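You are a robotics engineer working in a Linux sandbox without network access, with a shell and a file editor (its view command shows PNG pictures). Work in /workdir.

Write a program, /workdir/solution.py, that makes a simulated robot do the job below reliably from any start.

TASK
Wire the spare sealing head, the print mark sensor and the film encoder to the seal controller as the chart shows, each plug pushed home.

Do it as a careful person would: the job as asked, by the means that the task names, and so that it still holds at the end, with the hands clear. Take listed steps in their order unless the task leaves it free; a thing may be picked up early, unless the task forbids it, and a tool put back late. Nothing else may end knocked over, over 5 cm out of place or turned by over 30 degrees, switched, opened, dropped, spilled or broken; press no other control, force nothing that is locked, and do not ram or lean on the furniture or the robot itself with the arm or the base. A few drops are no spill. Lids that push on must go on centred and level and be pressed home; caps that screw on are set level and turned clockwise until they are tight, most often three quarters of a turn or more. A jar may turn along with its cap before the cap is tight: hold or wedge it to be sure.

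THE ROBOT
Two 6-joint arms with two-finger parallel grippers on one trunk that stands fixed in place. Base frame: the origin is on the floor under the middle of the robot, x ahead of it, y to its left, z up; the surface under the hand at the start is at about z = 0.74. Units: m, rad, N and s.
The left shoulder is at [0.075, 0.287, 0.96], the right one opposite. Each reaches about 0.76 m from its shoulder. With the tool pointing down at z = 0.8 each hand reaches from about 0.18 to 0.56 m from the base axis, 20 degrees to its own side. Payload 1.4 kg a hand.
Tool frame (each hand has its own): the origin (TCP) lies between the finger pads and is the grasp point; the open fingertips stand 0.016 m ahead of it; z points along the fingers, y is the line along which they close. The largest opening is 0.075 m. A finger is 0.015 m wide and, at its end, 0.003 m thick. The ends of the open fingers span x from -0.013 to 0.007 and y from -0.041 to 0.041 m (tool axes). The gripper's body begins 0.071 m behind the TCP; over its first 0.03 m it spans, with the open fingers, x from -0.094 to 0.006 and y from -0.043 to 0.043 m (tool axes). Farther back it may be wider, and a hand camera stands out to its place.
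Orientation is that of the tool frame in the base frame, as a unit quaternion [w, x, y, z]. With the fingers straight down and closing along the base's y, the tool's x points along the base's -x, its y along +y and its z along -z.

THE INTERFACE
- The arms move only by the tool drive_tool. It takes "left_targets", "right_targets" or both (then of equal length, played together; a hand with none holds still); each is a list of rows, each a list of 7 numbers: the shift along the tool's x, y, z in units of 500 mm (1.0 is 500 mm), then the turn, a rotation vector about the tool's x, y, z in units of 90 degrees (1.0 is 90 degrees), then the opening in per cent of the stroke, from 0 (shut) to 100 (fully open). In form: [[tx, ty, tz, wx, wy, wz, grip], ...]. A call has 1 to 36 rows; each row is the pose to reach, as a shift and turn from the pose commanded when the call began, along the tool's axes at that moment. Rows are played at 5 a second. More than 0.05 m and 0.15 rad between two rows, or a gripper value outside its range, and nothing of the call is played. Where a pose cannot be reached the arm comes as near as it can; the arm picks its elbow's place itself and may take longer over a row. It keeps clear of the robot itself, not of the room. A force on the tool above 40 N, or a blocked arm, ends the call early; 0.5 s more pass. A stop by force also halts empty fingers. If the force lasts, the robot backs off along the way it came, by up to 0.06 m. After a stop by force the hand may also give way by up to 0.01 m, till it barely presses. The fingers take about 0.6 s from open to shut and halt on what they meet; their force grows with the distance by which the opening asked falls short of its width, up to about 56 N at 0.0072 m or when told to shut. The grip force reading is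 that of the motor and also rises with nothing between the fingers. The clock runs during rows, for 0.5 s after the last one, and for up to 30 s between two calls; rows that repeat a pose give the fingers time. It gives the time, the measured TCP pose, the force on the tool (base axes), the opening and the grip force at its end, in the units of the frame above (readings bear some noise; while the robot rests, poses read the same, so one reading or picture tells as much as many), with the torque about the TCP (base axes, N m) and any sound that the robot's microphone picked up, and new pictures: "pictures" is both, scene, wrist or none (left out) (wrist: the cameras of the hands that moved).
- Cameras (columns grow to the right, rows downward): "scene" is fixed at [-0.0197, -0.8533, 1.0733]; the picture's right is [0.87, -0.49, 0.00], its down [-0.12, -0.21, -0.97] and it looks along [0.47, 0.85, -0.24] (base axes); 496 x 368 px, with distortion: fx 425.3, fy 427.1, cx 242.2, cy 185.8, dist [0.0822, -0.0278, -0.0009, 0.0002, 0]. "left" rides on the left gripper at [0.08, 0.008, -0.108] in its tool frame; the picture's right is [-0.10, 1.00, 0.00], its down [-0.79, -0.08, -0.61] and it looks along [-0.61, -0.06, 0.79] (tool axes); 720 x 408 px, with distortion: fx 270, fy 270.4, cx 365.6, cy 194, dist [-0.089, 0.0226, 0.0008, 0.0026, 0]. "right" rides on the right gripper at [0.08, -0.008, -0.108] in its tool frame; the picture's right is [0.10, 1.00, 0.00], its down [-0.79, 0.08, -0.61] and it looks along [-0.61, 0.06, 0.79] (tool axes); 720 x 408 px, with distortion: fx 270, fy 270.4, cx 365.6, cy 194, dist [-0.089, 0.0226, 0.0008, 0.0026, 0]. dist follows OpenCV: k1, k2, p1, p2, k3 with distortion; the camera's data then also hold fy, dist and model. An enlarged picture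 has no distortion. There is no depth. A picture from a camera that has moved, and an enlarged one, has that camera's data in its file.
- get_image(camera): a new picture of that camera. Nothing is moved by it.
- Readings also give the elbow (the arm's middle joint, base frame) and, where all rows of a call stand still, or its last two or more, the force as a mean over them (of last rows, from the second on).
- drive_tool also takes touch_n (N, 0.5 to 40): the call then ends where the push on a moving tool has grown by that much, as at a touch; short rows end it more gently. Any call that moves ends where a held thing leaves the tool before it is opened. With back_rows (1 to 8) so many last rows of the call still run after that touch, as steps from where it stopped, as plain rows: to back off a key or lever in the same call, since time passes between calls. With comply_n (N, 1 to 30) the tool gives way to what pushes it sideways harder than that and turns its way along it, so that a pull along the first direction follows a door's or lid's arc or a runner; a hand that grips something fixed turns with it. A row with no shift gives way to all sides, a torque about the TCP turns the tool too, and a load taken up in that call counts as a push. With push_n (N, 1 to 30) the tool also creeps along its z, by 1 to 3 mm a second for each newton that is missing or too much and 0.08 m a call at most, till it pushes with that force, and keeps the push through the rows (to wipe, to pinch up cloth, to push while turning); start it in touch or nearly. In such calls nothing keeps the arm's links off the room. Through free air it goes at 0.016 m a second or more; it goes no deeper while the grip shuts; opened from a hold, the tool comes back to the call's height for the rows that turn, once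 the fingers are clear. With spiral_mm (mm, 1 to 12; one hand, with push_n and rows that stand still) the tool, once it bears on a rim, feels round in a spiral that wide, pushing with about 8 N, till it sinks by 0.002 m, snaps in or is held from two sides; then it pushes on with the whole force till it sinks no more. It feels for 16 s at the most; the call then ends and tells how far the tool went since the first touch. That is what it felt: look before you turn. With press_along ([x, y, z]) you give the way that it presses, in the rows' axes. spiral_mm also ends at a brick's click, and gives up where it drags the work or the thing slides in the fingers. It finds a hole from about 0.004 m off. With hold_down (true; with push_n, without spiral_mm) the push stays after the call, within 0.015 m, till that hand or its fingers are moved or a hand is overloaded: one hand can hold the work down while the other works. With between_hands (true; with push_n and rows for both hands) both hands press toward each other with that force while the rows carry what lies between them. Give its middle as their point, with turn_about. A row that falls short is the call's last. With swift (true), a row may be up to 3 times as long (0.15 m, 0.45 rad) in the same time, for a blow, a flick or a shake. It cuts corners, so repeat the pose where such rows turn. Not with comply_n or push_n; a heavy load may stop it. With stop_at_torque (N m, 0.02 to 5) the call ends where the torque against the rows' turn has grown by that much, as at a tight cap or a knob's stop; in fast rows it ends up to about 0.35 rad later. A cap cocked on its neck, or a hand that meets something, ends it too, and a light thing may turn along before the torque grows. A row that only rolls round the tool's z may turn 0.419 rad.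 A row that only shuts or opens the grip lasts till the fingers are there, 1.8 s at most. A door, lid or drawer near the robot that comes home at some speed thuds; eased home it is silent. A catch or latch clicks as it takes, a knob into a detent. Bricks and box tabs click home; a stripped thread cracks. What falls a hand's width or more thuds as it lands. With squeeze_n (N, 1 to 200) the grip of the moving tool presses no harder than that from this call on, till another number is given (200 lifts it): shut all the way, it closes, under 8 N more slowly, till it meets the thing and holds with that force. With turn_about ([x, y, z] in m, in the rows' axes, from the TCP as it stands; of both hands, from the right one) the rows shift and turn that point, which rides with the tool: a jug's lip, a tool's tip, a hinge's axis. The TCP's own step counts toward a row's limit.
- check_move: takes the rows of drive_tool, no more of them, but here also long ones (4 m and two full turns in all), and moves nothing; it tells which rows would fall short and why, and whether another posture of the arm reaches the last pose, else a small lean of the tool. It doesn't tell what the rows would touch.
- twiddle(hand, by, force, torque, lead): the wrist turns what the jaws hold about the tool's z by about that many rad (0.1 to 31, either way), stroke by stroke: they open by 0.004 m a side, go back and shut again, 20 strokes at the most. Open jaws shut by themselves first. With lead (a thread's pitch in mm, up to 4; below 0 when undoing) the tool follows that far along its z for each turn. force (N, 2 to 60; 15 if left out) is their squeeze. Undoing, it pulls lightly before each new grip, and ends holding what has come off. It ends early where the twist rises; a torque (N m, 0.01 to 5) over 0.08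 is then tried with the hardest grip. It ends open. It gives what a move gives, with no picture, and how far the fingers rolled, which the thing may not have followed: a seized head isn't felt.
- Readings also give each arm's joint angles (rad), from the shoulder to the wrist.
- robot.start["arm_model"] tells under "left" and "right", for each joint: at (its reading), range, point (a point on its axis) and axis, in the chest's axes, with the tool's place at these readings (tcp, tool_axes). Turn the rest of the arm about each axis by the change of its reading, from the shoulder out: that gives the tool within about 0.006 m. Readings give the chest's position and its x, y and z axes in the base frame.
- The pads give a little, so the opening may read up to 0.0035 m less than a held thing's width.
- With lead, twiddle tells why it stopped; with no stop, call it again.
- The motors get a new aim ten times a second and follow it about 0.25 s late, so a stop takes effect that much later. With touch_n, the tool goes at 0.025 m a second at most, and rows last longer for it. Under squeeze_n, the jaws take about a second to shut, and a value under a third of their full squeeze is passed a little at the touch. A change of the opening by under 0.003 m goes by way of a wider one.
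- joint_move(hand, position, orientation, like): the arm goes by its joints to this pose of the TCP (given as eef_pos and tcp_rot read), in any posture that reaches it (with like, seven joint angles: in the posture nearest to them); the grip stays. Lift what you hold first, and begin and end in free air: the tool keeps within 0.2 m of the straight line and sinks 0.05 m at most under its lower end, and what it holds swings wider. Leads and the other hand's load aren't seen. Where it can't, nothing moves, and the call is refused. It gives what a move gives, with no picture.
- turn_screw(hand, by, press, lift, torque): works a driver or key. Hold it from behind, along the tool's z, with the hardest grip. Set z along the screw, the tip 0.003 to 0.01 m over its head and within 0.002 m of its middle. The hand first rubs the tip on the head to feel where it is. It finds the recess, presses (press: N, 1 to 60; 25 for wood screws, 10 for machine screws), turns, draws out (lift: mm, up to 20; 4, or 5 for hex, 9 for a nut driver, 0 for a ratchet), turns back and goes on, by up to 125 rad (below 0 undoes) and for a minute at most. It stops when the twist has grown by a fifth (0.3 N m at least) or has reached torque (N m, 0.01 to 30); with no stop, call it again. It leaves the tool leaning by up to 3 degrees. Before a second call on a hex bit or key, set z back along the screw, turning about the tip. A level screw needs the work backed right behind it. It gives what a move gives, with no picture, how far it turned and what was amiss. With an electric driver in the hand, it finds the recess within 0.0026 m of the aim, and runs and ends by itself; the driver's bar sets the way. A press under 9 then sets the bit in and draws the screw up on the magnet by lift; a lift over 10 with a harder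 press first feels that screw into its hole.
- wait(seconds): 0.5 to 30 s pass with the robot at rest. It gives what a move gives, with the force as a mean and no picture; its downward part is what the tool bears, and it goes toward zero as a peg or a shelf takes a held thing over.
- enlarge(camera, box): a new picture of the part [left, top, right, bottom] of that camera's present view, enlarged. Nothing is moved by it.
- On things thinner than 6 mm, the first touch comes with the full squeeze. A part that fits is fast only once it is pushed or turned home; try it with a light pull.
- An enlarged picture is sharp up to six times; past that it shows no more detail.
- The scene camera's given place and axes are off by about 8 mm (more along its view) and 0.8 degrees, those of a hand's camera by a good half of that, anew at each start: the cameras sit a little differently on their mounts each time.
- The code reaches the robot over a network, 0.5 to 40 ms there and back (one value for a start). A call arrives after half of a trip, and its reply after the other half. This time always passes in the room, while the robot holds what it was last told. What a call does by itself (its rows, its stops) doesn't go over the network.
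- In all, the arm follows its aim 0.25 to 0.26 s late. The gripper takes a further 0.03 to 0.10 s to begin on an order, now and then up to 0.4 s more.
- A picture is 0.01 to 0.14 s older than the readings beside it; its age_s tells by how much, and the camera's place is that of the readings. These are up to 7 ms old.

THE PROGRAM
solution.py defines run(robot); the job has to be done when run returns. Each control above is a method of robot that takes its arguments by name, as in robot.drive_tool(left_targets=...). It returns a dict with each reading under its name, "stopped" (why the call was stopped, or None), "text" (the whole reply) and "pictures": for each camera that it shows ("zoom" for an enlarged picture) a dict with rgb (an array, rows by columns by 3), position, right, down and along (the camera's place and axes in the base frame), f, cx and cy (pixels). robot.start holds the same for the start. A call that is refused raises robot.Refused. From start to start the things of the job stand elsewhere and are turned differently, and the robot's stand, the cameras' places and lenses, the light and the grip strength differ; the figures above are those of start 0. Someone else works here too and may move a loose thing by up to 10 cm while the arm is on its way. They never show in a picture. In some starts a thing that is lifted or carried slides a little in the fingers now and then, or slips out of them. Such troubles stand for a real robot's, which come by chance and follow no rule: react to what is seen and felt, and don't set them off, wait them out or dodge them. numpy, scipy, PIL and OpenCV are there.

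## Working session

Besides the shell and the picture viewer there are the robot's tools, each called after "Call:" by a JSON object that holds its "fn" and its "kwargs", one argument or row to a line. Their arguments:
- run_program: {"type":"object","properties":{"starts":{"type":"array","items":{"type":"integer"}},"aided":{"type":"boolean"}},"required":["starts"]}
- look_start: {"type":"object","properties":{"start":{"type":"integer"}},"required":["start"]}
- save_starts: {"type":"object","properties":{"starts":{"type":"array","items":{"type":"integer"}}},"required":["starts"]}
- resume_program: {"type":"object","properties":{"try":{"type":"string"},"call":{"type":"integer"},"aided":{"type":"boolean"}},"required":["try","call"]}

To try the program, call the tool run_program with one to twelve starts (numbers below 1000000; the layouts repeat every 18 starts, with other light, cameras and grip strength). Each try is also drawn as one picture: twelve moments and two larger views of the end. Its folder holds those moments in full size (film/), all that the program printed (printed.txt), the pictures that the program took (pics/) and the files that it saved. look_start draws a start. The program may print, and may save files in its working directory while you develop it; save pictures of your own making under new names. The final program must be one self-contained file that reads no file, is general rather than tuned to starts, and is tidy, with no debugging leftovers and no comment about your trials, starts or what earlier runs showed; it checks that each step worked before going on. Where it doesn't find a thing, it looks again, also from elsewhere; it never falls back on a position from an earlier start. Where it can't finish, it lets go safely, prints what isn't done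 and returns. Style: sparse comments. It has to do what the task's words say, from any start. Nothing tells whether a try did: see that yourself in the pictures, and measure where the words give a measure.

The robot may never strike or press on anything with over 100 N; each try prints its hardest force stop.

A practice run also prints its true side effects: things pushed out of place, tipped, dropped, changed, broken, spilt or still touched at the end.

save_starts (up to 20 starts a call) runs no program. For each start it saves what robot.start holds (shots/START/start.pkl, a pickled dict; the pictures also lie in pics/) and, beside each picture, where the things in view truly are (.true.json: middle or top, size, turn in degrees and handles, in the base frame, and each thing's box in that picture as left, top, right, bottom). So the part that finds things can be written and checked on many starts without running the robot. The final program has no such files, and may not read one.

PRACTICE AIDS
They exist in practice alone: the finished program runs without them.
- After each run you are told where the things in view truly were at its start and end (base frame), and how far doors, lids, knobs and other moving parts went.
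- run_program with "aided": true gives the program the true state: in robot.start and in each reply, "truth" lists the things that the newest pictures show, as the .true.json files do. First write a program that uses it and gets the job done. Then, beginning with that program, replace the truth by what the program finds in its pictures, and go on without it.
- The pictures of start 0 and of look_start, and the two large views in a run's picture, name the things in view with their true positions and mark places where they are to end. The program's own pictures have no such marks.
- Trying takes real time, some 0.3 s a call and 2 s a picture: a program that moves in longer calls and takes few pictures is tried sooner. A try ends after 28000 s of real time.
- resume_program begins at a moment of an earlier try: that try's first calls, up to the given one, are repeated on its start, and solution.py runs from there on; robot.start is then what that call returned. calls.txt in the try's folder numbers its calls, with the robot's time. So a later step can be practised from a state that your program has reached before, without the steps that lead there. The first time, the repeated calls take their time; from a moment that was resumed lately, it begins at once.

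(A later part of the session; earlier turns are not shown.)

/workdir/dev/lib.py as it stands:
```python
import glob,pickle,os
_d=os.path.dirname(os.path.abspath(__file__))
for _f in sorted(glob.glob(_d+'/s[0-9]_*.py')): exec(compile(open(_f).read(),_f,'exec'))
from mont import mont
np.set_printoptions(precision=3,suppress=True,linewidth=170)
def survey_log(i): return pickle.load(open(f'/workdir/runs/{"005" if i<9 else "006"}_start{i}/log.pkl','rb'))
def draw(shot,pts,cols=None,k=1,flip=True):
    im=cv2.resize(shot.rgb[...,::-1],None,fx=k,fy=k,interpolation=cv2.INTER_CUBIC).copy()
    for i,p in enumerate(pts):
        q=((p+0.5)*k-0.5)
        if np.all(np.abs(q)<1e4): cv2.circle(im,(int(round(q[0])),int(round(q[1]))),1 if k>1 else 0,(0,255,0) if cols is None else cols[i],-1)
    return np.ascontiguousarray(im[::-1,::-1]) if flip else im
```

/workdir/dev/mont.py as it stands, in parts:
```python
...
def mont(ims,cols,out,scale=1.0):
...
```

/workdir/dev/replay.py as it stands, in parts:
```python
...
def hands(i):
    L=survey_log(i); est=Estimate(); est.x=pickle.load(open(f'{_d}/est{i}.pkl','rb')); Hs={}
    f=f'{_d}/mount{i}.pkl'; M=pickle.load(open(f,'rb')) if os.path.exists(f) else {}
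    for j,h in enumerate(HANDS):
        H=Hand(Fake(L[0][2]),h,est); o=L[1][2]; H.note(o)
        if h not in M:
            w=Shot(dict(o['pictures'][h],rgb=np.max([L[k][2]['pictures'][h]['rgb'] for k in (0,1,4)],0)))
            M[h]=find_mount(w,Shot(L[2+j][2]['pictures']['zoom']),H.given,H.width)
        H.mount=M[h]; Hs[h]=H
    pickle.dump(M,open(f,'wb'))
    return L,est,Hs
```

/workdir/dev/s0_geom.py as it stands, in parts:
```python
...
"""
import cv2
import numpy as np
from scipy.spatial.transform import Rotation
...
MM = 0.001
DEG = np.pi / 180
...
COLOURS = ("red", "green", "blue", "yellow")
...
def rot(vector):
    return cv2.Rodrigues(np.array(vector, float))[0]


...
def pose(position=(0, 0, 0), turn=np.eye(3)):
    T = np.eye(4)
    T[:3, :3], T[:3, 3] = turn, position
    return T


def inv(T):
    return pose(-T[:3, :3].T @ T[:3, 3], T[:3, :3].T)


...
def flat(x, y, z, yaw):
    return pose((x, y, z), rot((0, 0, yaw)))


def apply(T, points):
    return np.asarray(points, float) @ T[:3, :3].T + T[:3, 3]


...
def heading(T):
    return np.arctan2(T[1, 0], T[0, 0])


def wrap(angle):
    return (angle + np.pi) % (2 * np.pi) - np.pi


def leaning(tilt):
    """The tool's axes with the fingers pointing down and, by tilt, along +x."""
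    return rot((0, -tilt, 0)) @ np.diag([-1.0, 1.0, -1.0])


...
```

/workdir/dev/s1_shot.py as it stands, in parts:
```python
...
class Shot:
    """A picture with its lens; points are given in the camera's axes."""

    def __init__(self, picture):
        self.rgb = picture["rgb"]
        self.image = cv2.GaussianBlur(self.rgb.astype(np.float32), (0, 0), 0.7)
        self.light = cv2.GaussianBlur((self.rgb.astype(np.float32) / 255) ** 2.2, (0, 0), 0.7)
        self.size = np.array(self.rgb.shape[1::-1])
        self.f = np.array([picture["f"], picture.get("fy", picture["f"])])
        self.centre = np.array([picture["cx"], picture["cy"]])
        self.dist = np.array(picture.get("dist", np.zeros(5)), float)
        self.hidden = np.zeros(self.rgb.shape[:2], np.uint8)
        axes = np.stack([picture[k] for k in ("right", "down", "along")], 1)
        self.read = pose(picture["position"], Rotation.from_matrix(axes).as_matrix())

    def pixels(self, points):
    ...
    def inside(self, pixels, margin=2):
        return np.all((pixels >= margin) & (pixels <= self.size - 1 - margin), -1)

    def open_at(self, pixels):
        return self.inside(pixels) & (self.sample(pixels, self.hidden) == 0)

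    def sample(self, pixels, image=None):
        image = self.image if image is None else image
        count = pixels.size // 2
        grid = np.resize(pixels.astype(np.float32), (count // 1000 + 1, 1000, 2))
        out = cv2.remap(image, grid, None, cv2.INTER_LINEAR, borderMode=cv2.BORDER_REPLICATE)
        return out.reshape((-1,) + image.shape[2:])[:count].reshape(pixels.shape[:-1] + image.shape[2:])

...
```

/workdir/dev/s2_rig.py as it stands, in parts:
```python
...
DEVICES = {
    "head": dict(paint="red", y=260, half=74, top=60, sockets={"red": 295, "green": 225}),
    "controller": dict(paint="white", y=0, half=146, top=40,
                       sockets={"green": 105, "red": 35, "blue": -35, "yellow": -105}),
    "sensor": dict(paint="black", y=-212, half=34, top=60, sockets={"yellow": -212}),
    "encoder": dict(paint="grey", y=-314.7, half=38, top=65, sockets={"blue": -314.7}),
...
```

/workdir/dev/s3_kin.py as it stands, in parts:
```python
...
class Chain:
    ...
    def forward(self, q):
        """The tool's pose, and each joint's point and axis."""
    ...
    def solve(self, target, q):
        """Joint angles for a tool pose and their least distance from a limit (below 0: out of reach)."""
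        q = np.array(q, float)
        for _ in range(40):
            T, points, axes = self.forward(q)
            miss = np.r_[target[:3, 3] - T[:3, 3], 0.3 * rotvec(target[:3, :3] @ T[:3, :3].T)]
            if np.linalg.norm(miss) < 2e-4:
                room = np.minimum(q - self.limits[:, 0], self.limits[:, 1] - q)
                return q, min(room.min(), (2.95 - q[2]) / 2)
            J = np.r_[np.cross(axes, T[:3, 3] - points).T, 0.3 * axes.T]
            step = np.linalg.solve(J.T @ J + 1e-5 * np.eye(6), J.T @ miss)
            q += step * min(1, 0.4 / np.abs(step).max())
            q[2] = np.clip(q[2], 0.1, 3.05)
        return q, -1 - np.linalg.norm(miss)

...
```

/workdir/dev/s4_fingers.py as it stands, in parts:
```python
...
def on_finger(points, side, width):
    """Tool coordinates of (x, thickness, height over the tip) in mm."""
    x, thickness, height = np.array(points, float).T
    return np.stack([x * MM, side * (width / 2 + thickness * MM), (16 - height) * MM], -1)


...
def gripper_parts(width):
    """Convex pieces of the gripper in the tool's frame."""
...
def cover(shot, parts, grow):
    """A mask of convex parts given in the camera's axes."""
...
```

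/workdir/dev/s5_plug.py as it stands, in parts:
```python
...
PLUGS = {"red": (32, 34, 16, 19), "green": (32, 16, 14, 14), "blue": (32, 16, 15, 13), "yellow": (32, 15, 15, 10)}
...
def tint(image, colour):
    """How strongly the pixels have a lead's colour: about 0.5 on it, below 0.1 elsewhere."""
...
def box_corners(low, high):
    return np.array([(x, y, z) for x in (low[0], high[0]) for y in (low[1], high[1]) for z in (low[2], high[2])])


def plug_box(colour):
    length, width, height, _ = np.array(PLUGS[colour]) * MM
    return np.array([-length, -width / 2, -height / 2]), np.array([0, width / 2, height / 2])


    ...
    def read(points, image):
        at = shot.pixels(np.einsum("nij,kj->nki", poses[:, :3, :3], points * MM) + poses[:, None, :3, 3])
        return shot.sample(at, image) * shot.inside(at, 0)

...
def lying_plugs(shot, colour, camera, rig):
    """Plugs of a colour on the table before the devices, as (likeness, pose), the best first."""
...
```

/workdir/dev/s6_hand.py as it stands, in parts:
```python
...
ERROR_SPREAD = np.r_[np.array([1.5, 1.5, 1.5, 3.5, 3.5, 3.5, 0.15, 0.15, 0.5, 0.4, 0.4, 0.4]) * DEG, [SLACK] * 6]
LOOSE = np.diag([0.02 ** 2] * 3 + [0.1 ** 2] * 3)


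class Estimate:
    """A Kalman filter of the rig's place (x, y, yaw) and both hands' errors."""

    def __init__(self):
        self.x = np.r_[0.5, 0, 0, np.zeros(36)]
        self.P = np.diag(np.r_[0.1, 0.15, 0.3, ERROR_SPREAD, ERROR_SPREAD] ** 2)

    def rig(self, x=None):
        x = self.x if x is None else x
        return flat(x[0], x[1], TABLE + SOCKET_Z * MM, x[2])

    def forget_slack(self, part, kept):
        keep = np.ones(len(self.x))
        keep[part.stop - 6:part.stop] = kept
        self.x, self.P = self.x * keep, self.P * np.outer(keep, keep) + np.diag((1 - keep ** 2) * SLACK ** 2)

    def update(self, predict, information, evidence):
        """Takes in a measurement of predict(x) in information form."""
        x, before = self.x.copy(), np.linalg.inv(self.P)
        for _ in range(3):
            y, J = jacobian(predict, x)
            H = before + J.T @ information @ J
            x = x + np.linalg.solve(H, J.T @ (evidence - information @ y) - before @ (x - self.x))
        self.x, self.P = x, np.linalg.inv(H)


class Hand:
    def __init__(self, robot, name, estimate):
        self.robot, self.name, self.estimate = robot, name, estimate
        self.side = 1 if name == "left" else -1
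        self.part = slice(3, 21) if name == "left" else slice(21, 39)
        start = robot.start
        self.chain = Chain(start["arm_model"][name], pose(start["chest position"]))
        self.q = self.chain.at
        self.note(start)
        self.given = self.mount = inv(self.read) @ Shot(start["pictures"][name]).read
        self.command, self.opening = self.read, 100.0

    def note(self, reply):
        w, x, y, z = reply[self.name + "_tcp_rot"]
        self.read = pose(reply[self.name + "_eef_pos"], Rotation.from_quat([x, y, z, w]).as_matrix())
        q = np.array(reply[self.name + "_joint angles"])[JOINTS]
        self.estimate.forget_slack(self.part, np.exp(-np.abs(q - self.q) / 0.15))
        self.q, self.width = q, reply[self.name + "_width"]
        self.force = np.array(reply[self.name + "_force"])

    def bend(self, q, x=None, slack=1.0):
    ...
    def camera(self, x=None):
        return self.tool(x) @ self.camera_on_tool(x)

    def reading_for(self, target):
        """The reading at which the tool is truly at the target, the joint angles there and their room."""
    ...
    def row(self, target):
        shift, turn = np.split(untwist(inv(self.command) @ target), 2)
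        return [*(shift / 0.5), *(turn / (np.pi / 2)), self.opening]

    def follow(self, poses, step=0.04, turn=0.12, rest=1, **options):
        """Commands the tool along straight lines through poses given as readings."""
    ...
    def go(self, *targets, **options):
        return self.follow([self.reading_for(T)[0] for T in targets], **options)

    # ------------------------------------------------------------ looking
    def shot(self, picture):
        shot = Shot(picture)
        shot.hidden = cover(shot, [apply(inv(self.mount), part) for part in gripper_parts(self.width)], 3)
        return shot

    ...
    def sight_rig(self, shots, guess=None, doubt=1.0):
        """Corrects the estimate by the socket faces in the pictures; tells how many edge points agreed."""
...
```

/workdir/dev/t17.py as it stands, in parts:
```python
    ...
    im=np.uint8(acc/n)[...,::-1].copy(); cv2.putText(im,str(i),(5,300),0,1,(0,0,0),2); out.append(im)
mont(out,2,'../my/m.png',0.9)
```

View /workdir/my/m.png

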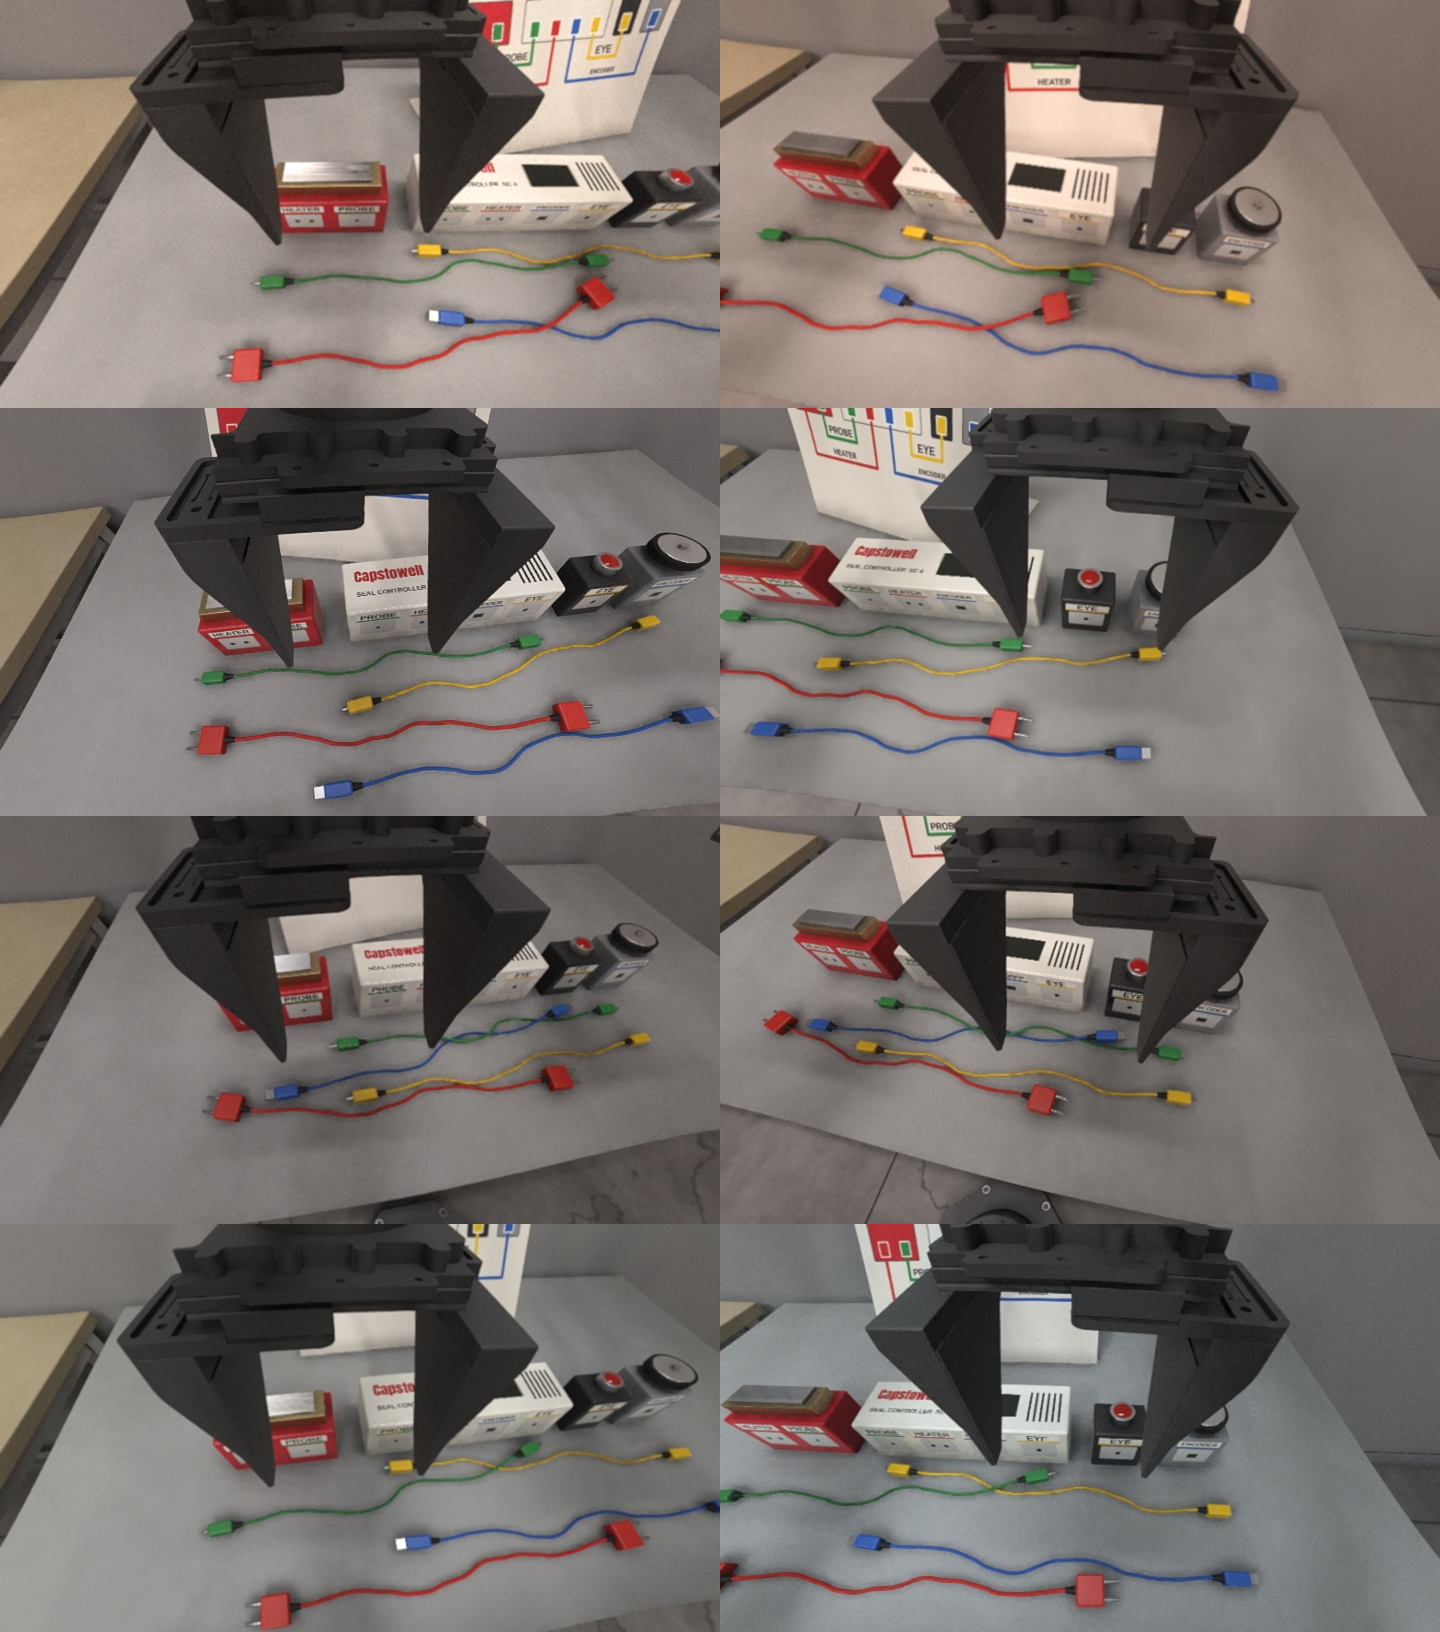

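```bash
cd /workdir/dev && cat > t18.py <<'E'
from replay import *
import sys
out=[]
for i in map(int,sys.argv[1:]):
    L,est,Hs=hands(i); acc=0; n=0
    for h,H in Hs.items():
        s=H.shot(L[1][2]['pictures'][h]); H.sight_rig([s])
        x,y=np.meshgrid(np.arange(0.06,-0.40,-4*MM),np.arange(0.85,-0.85,-4*MM),indexing='ij')
        p=apply(inv(H.camera())@est.rig(),np.stack([x,y,0*x-0.0375],-1)); at=s.pixels(p)
        w=(s.open_at(at)*(p[...,2]>0.05)*np.exp(np.clip(y*H.side*60,-20,20)))[...,None]
        acc=acc+s.sample(at)*w; n=n+w+1e-30
    im=np.uint8(acc/n)[...,::-1].copy()
    for yy in (-0.6,-0.5,0.5,0.6): im[::3,int((0.85-yy)/0.004)]=(0,255,255)
    for xx in (-0.2,-0.3): im[int((0.06-xx)/0.004),::3]=(0,255,255)
    cv2.putText(im,'%d %.2f %.2f'%(i,*est.x[:2]),(5,110),0,0.5,(255,255,255),1); out.append(im)
mont(out,3,'../my/m.png',1.1)
E
python t18.py $(seq 0 17) && ls ../runs/*/pics | grep -v json | head -100 | tr '\n' ' ' | cut -c1-900; python - <<'E'
import pickle,glob
for r in sorted(glob.glob('/workdir/runs/0[01][07-9123]_start0/log.pkl')):
    L=pickle.load(open(r,'rb')); print(r,len(L))
E
```

```text
../runs/002_start5/pics: 000_left.png 000_right.png 000_scene.png  ../runs/003_start0/pics: 000_left.png 000_right.png 000_scene.png 002_left.png 002_scene.png 003_left.png 003_scene.png 004_zoom.png 005_zoom.png 006_zoom.png 007_zoom.png 008_left.png 008_scene.png 009_zoom.png 012_right.png 012_scene.png 013_zoom.png 014_right.png 014_scene.png 015_zoom.png  ../runs/004_start0/pics: 000_left.png 000_right.png 000_scene.png 002_right.png 002_scene.png 003_zoom.png 004_zoom.png 007_left.png 008_zoom.png 009_left.png 011_zoom.png 012_left.png 013_zoom.png 014_left.png 015_zoom.png 016_left.png 018_zoom.png 019_left.png 020_zoom.png 021_left.png 022_zoom.png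 023_left.png 025_zoom.png 026_left.png 027_zoom.png 028_left.png 029_zoom.png 030_left.png 032_zoom.png 033_left.png 034_zoom.png 038_right.png 039_zoom.png 040_right.png 041_zoom.png 042_right.png 044_zoom.png 045_right.png 046_zoom.pn
/workdir/runs/003_start0/log.pkl 16
/workdir/runs/007_start0/log.pkl 69
/workdir/runs/008_start0/log.pkl 71
/workdir/runs/009_start0/log.pkl 167
/workdir/runs/010_start0/log.pkl 238
/workdir/runs/013_start0/log.pkl 64
```

View /workdir/my/m.png

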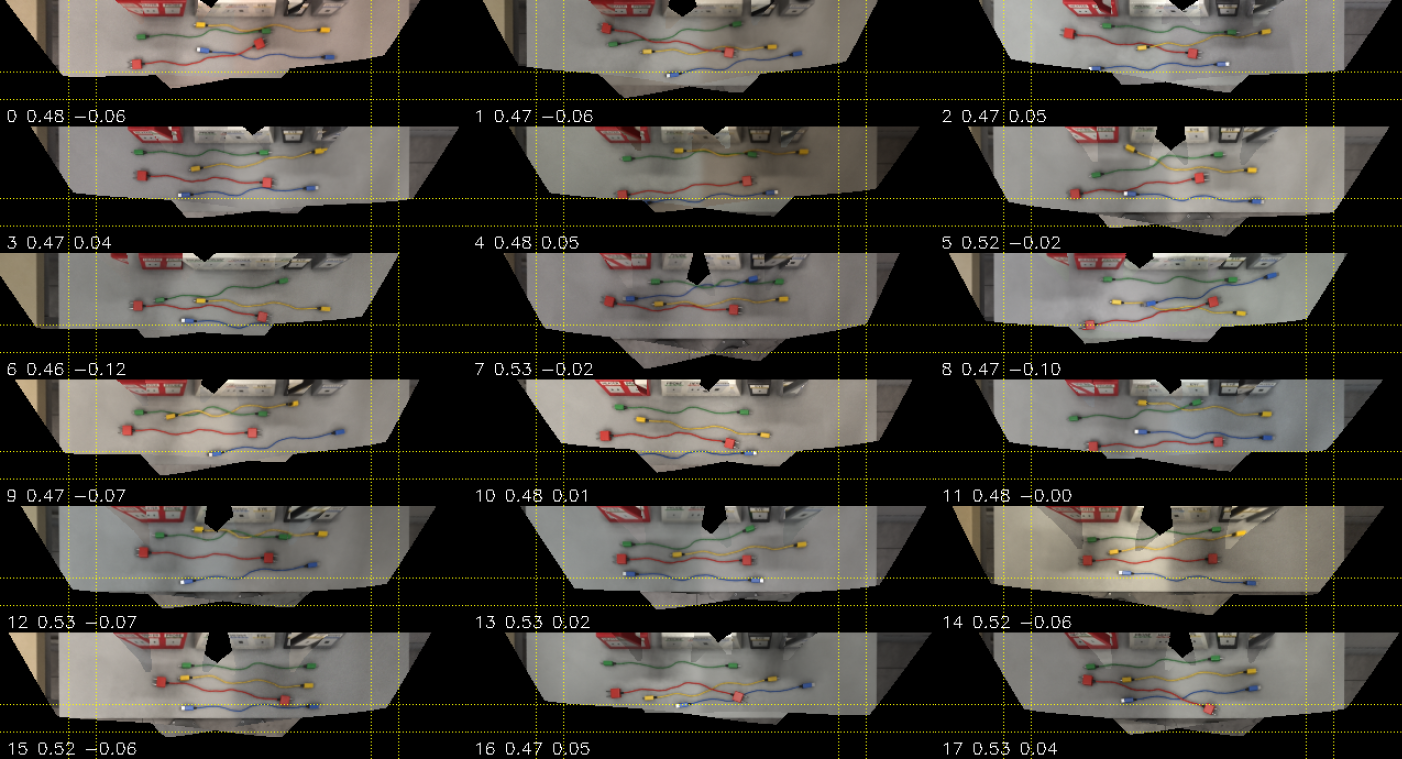

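```bash
cd /workdir/dev && python - <<'E'
from replay import *
out=[]
L=survey_log(7); im=L[1][2]['pictures']['left']['rgb'][::-1,::-1,::-1]; out.append(cv2.resize(im[170:270,400:580],None,fx=4,fy=4,interpolation=cv2.INTER_CUBIC)[:400])
im=L[4][2]['pictures']['left']['rgb'][::-1,::-1,::-1]; out.append(im[:400])
for r in ('009','010'):
    L=pickle.load(open(f'/workdir/runs/{r}_start0/log.pkl','rb'))
    ks=[k for k,l in enumerate(L) if l[0]=='get_image']
    z=[k for k,l in enumerate(L) if l[0]=='enlarge' and l[1]['box'][2]-l[1]['box'][0]==180]
    print(r,z)
    for k in (z[0]-1,z[-2]-1): out.append(list(L[k][2]['pictures'].values())[0]['rgb'][::-1,::-1,::-1][:400])
mont([cv2.convertScaleAbs(np.ascontiguousarray(o),alpha=1.3) for o in out],2,'../my/m.png',1.0)
E
```

```text
009 [19, 24, 89, 94, 99, 164]
010 [19, 24, 68, 74, 79, 126, 132, 137, 181, 187, 192, 236]
```

View /workdir/my/m.png

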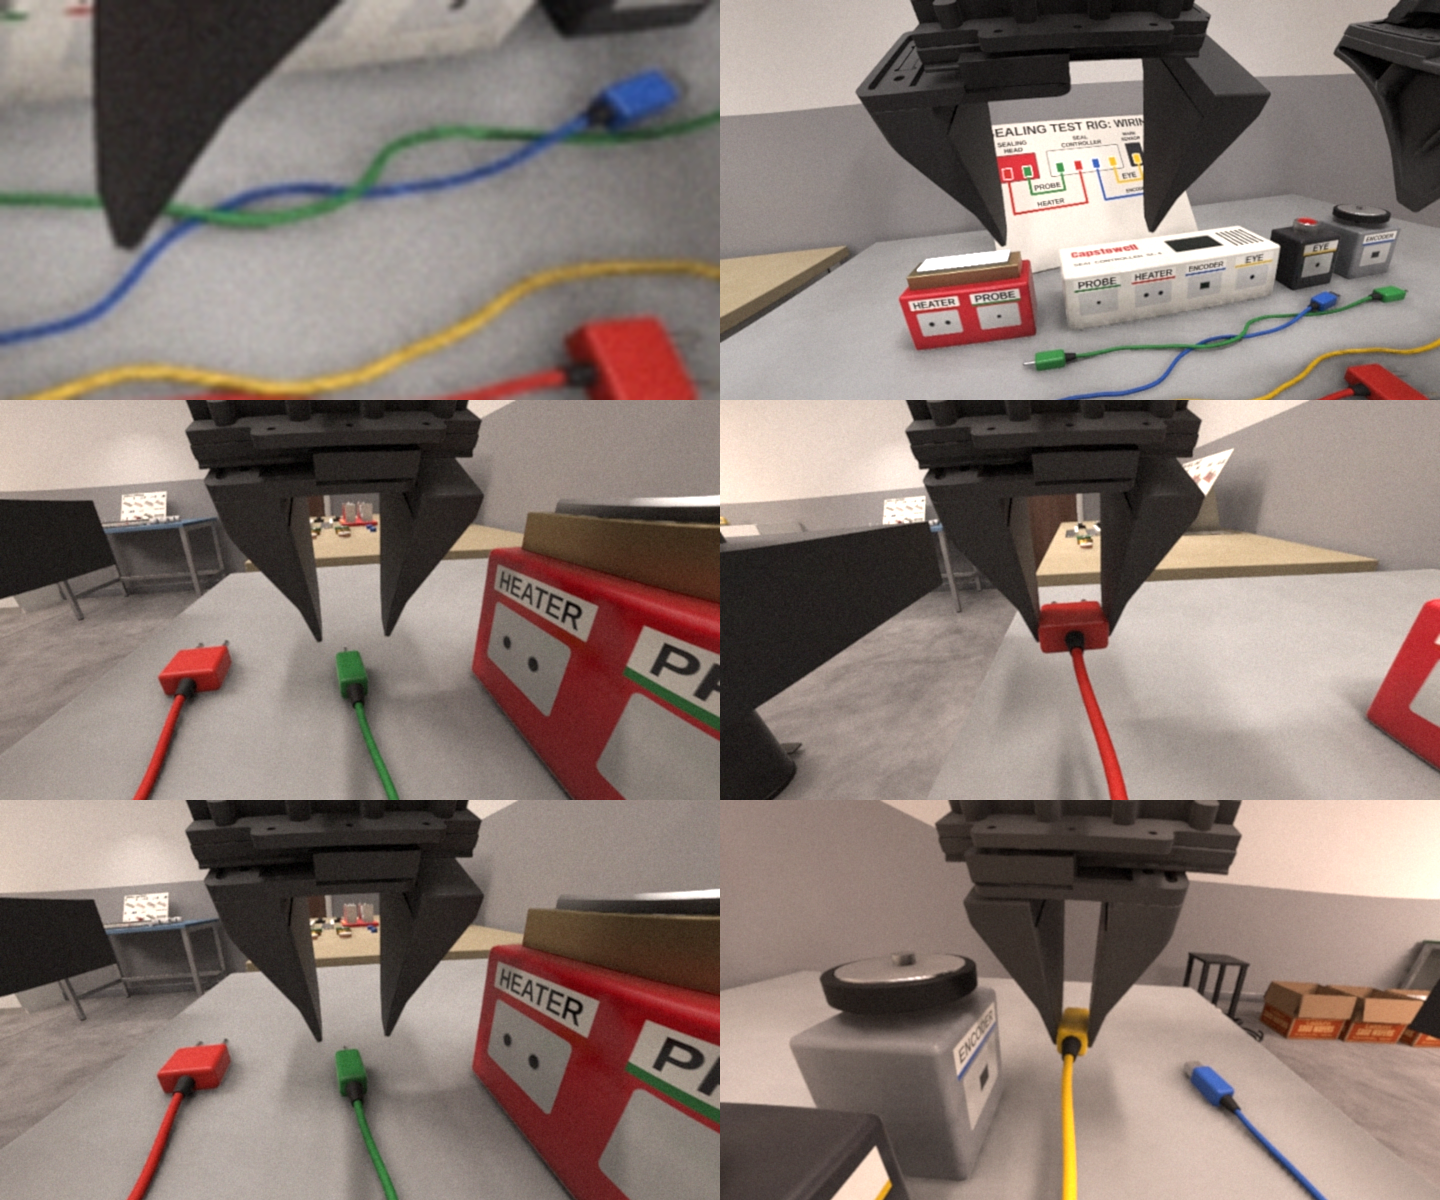

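```bash
cd /workdir/dev && python - <<'E'
import re
def sub(f,a,b):
    s=open(f).read(); assert a in s,(f,a); open(f,'w').write(s.replace(a,b))
sub('s0_geom.py','import cv2\nimport numpy','from collections import Counter, namedtuple\nfrom functools import lru_cache\nfrom itertools import product\n\nimport cv2\nimport numpy')
sub('s3_kin.py','''            q[2] = np.clip(q[2], 0.1, 3.05)''','''            q[2], q[5] = np.clip(q[2], 0.1, 3.05), wrap(q[5])''')
sub('s1_shot.py','''    def __init__(self, picture):
        self.rgb = picture["rgb"]
''','''    def __init__(self, picture, gains=1.0):
        self.rgb = np.minimum(picture["rgb"] * np.float32(gains), 255).astype(np.float32)
''')
sub('s1_shot.py','cv2.GaussianBlur(self.rgb.astype(np.float32), (0, 0), 0.7)','cv2.GaussianBlur(self.rgb, (0, 0), 0.7)')
sub('s1_shot.py','(self.rgb.astype(np.float32) / 255)','(self.rgb / 255)')
sub('s6_hand.py','''        self.command, self.opening = self.read, 100.0
''','''        self.command, self.opening, self.gains = self.read, STROKE, 1.0
        self.colour = self.held = None
''')
sub('s6_hand.py','''        self.force = np.array(reply[self.name + "_force"])
''','')
sub('s6_hand.py','''*(turn / (np.pi / 2)), self.opening]''','''*(turn / (np.pi / 2)), 100 * self.opening / STROKE]''')
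sub('s6_hand.py','''        shot = Shot(picture)
''','''        shot = Shot(picture, self.gains)
''')
sub('s6_hand.py','''        return self.follow([self.reading_for(T)[0] for T in targets], **options)
''','''        """Goes through true poses, turning the way that the joints allow."""
        path, q, place = [], self.q, self.command[:3, 3]
        for target in targets:
            wanted, goal, room = self.reading_for(target)
            shares = np.linspace(0, 1, int(np.abs(goal - q).max() / 0.5) + 2)[1:-1] if room > -0.9 else []
            path += [pose(place + s * (wanted[:3, 3] - place), self.chain.forward(q + s * (goal - q))[0][:3, :3])
                     for s in shares] + [wanted]
            q, place = goal, wanted[:3, 3]
        stopped = self.follow(path, **options)["stopped"]
        if stopped:
            raise Setback(stopped)

    def correct(self, target):
        """Moves the command by what is missing to a true pose nearby."""
        return self.follow([self.command @ inv(self.read) @ self.reading_for(target)[0]], rest=0)

    def set_fingers(self, opening):
        self.opening = opening
        self.follow([self.command], rest=3)
''')
sub('s6_hand.py','''class Estimate:''','''STROKE = 0.075


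class Setback(Exception):
    """A step did not work out."""


class Estimate:''')
sub('s6_hand.py','[0.1 ** 2] * 3)\n\n\nSTROKE','[0.1 ** 2] * 3)\nSTROKE')
sub('lib.py','cv2.resize(shot.rgb[...,::-1]','cv2.resize(np.uint8(shot.rgb)[...,::-1]')
E
cat > s7_grip.py <<'E'


# ---------------------------------------------------------------- choosing a grip

Plug = namedtuple("Plug", "colour pose shot")
# tool: the tool's pose in the frame of the lying plug; square: the same once the fingers have squared the plug.
Grip = namedtuple("Grip", "cost tool square opening high upright")


def middle(plug):
    return apply(plug.pose, (-PLUGS[plug.colour][0] / 2 * MM, 0, 0))


@lru_cache
def grips(colour):
    """The ways to take a lying plug, the plainest first; upright ones are fit for plugging in."""
    _, width, height, _ = np.array(PLUGS[colour]) * MM
    tips = np.vstack([on_finger([(x, t, 0) for x in (-6, 6) for t in (0, 3.1)], side, width) for side in (-1, 1)])

    def placed(R, gap):
        corners = tips @ R.T
        return pose((-0.018 - corners[:, 0].mean(), -corners[:, 1].mean(), gap - height / 2 - corners[:, 2].min()), R)

    found = []
    for flip, tilt, lean, yaw, high, spare in product((0, 180), (30, 10), (0, -9, 9, -18, 18, -27, 27),
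                                                      (0, -12, 12, -24, 24), (False, True), (16, 10)):
        step = abs(width * np.sin(lean * DEG))
        if step + 0.005 * high > 0.0085:
            continue
        gap = 0.0016 + 0.005 * high
        tool = placed(rot((0, 0, (flip + yaw) * DEG)) @ rot((lean * DEG, 0, 0)) @ leaning(tilt * DEG), gap)
        square = placed(rot((0, 0, flip * DEG)) @ leaning(tilt * DEG), gap + step / 2)
        opening = width / np.cos(yaw * DEG) + 0.013 * abs(np.tan(yaw * DEG)) + spare * MM
        cost = (step / 0.0045) ** 2 + (yaw / 20) ** 2 + 0.9 * high + (16 - spare + 30 - tilt) / 30 + flip / 300
        found.append(Grip(cost, tool, square, opening, high, flip == 0 and tilt == 30))
    return sorted(found, key=lambda grip: grip.cost)


@lru_cache
def gripper_points(opening):
    """Points all over the gripper and its camera, in the tool's frame."""
    parts = gripper_parts(opening) + [box_corners((0.05, -0.032, -0.135), (0.105, 0.032, -0.088))]
    points = np.vstack([(s * part[:, None] + (1 - s) * part[None]).reshape(-1, 3) for part in parts for s in (0.17, 0.33, 0.5)])
    return np.unique(points.round(4), axis=0)


def fixed_boxes(seated):
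    """The devices, the chart and the seated plugs as lowest and highest corners in the rig's frame."""
    boxes = [((90, -400, -40), (300, 400, 400))]
    for device in DEVICES.values():
        y, half = device["y"], device["half"]
        boxes += [((0, y - half, -40), (120, y + half, 38)), ((6, y - half + 5, -40), (120, y + half - 5, device["top"]))]
    boxes += [((-60, y - PLUGS[colour][1] / 2, -40), (0, y + PLUGS[colour][1] / 2, 9)) for colour, y in seated]
    return np.array(boxes) * MM


def clearance(points, boxes):
    """The least distance of points from boxes, negative inside."""
    beyond = np.maximum(boxes[:, :1] - points, points - boxes[:, 1:])
    return (np.linalg.norm(np.maximum(beyond, 0), axis=2) + np.minimum(beyond.max(2), 0)).min()


def shortfall(value, enough, unit_step):
    return max(0.0, (enough - value) / unit_step) ** 2


def leads_in(shot):
    return (np.max([tint(shot.image, colour) for colour in COLOURS], 0) > 0.2).astype(np.float32)


def crowding(shot, mask, points):
    """The share of places on the table at which the mask shows a lead."""
    points = np.c_[points[:, :2], np.full(len(points), points[:, 2].min())]
    at = shot.pixels(apply(inv(shot.camera), points))
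    return np.mean(shot.sample(at, mask) * shot.inside(at))


def reach_cost(hand, tool):
    return shortfall(hand.reading_for(tool)[2], 12 * DEG, 4 * DEG)


def best_goal(hand, tool_on_plug, goals, bound=np.inf):
    """The cheapest of (cost, pose of the plug) when the arm's reach is counted."""
    best = bound, None
    for cost, goal in sorted(goals, key=lambda goal: goal[0]):
        if cost >= best[0]:
            break
        best = min(best, (cost + reach_cost(hand, goal @ tool_on_plug), goal), key=lambda goal: goal[0])
    return best


def best_grip(hand, plug, others, boxes, goals, allowed):
    """The cheapest allowed grip that is clear of things, within reach, and can bring the plug to a goal."""
    to_rig, shot = inv(hand.estimate.rig()), plug.shot
    low, high = plug_box(plug.colour)
    own = cover(shot, [apply(inv(shot.camera) @ plug.pose, box_corners(low - 1.5 * MM, high + 1.5 * MM))], 1)
    mask = leads_in(shot) * (1 - own)
    near = [other for other in others if 0.01 < np.linalg.norm(middle(other) - middle(plug)) < 0.09]
    best, onward = (12.0, None), {}
    for grip in filter(allowed, grips(plug.colour)):
        if grip.cost >= best[0]:
            break
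        tool = plug.pose @ grip.tool
        points = apply(tool, gripper_points(round(grip.opening, 3)))
        cost = grip.cost + shortfall(clearance(apply(to_rig, points), boxes), 0.008, 0.003)
        for other in near:
            cost += shortfall(clearance(apply(inv(other.pose), points), np.array([plug_box(other.colour)])), 0.003, 0.003)
        if not grip.high:
            swept = [(x, side * y, 0.016) for x in np.linspace(-0.008, 0.009, 6) for side in (-1, 1)
                     for y in np.linspace(high[1] + 0.002, grip.opening / 2 + 0.004, 6)]
            cost += min(15 * crowding(shot, mask, apply(tool, swept)), 4)
        if cost < best[0]:
            key = grip.square[:3, :3].round(2).tobytes()
            if key not in onward:
                onward[key] = best_goal(hand, grip.square, goals, best[0])[0]
            cost += onward[key]
        if cost < best[0]:
            best = min(best, (cost + reach_cost(hand, tool), grip), key=lambda choice: choice[0])
    return best
E
cat > t19.py <<'E'
from replay import *
import time
SIDE={'red':1,'green':1,'blue':-1,'yellow':-1}
def desc(g):
    R=g.tool[:3,:3]@np.diag([-1.,1,-1]); y,l,t=Rotation.from_matrix(R).as_euler('ZXY',degrees=True); return 'y%4d l%3d t%2d %s%2d'%(round(y),round(l),round(-t),'H' if g.high else ' ',g.opening*1e3)
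for i in range(18):
    L,est,Hs=hands(i); txt=''; found={}
    for h,H in Hs.items():
        s=H.shot(L[1][2]['pictures'][h]); H.sight_rig([s]); s.camera=H.camera()
        for c in COLOURS:
            for lk,P in lying_plugs(s,c,H.camera(),est.rig()):
                k=c,1 if heading(P)>0 else -1
                if lk>found.get(k,(0,))[0]: found[k]=(lk,Plug(c,P,s))
    t=time.time()
    for c in COLOURS:
        sd=SIDE[c]; H=Hs['left' if sd>0 else 'right']
        if (c,sd) not in found: txt+='| -'; continue
        p=found[c,sd][1]; lane=0.085 if c in('green','yellow') else 0.16
        goals=[(abs(a-70)/40,est.rig()@flat(-lane,sd*0.505,-0.03,sd*a*DEG)@pose((0.016,0,0))) for a in (70,90,110,130)]
        cost,g=best_grip(H,p,[f[1] for f in found.values()],fixed_boxes([]),goals,lambda g:True)
        cl=clearance(apply(inv(est.rig())@p.pose@g.tool,gripper_points(round(g.opening,3))),fixed_boxes([])) if g else 0
        txt+='|%s %4.1f %s c%3d'%(c[0],cost,desc(g) if g else None,cl*1e3)
    print('%2d'%i,txt,'%.1fs'%(time.time()-t))
E
python t19.py
```

```text
 0 |r  0.0 y   0 l  0 t30  50 c114|g  0.0 y   0 l  0 t30  32 c 24|b  0.0 y   0 l  0 t30  32 c101|y  0.3 y   0 l  9 t30  31 c 16 0.8s
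 1 |r  0.5 y -12 l  0 t30  53 c  9|g  0.4 y -12 l  0 t30  35 c 59|b  0.0 y   0 l  0 t30  32 c 93|y  0.0 y   0 l  0 t30  31 c 69 0.4s
 2 |r  0.0 y   0 l  0 t30  50 c 16|g  0.7 y   0 l -9 t30  26 c  7|b  1.0 y  12 l  0 t10  35 c109|y  0.0 y   0 l  0 t30  31 c 17 0.8s
 3 |r  0.0 y   0 l  0 t30  50 c 69|g  0.7 y -12 l -9 t30  35 c  8|b  0.4 y  12 l  0 t30  35 c118|y  0.3 y   0 l  9 t30  31 c  7 0.8s
 4 |r  0.0 y   0 l  0 t30  50 c129|g  0.0 y   0 l  0 t30  32 c 13|b  0.4 y  12 l  0 t30  35 c134|y  0.6 y   0 l  9 t30  25 c  6 0.5s
 5 |r  0.0 y   0 l  0 t30  50 c126|g  0.4 y -12 l  0 t30  35 c 74|b  0.0 y   0 l  0 t30  32 c162|y  0.0 y   0 l  0 t30  31 c 56 0.4s
 6 |r  0.4 y   0 l  0 t30  50 c 81|g  1.9 y -12 l  0 t10 H35 c 66| -|y  0.0 y   0 l  0 t30  31 c 92 1.0s
 7 |r  0.0 y   0 l  0 t30  50 c 76|g  0.4 y -12 l  0 t30  35 c 14|b  1.0 y   0 l  9 t30  32 c 15|y  0.0 y   0 l  0 t30  31 c 64 0.5s
 8 |r  2.1 y -24 l  0 t10  59 c134|g  1.5 y -12 l -9 t10  35 c  6|b  0.8 y  12 l  9 t30  35 c  6|y  0.0 y   0 l  0 t30  31 c105 1.4s
 9 |r  0.0 y   0 l  0 t30  50 c 74|g  0.0 y   0 l  0 t30  32 c 13|b  0.0 y   0 l  0 t30  32 c 89|y  0.5 y   0 l  9 t30  25 c  7 0.5s
10 |r  0.0 y   0 l  0 t30  50 c 92|g  0.3 y   0 l -9 t30  32 c 10|b  2.1 y  24 l  0 t10  39 c131|y  1.4 y  12 l -9 t10  34 c 78 2.3s
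11 |r  0.6 y -12 l  0 t30  53 c131|g  0.0 y   0 l  0 t30  32 c 32|b  0.0 y   0 l  0 t30  32 c104|y  0.0 y   0 l  0 t30  31 c 20 0.5s
12 |r  0.0 y   0 l  0 t30  50 c 60|g  0.0 y   0 l  0 t30  32 c  7|b  0.0 y   0 l  0 t30  32 c112|y  0.3 y   0 l  9 t30  31 c 12 0.4s
13 |r  0.0 y   0 l  0 t30  50 c 82|g  0.0 y   0 l  0 t30  32 c 37|b  1.5 y  12 l -9 t10  35 c139|y  0.0 y   0 l  0 t30  31 c 42 1.1s
14 |r  0.4 y -12 l  0 t30  53 c 93|g  0.4 y -12 l  0 t30  35 c 23|b  0.0 y   0 l  0 t30  32 c167|y  0.3 y   0 l  9 t30  31 c 17 0.6s
15 |r  0.4 y -12 l  0 t30  53 c 77|g  1.0 y -12 l  0 t10  35 c  8|b  0.0 y   0 l  0 t30  32 c162|y  0.0 y   0 l  0 t30  31 c 88 1.0s
16 |r  0.0 y   0 l  0 t30  50 c102|g  0.0 y   0 l  0 t30  32 c  8|b  0.0 y   0 l  0 t30  32 c 92|y  0.0 y   0 l  0 t30  31 c 66 0.4s
17 |r  0.0 y   0 l  0 t30  50 c 66|g  0.0 y   0 l  0 t30  32 c 21|b  0.0 y   0 l  0 t30  32 c102|y  0.0 y   0 l  0 t30  31 c 43 0.4s
```

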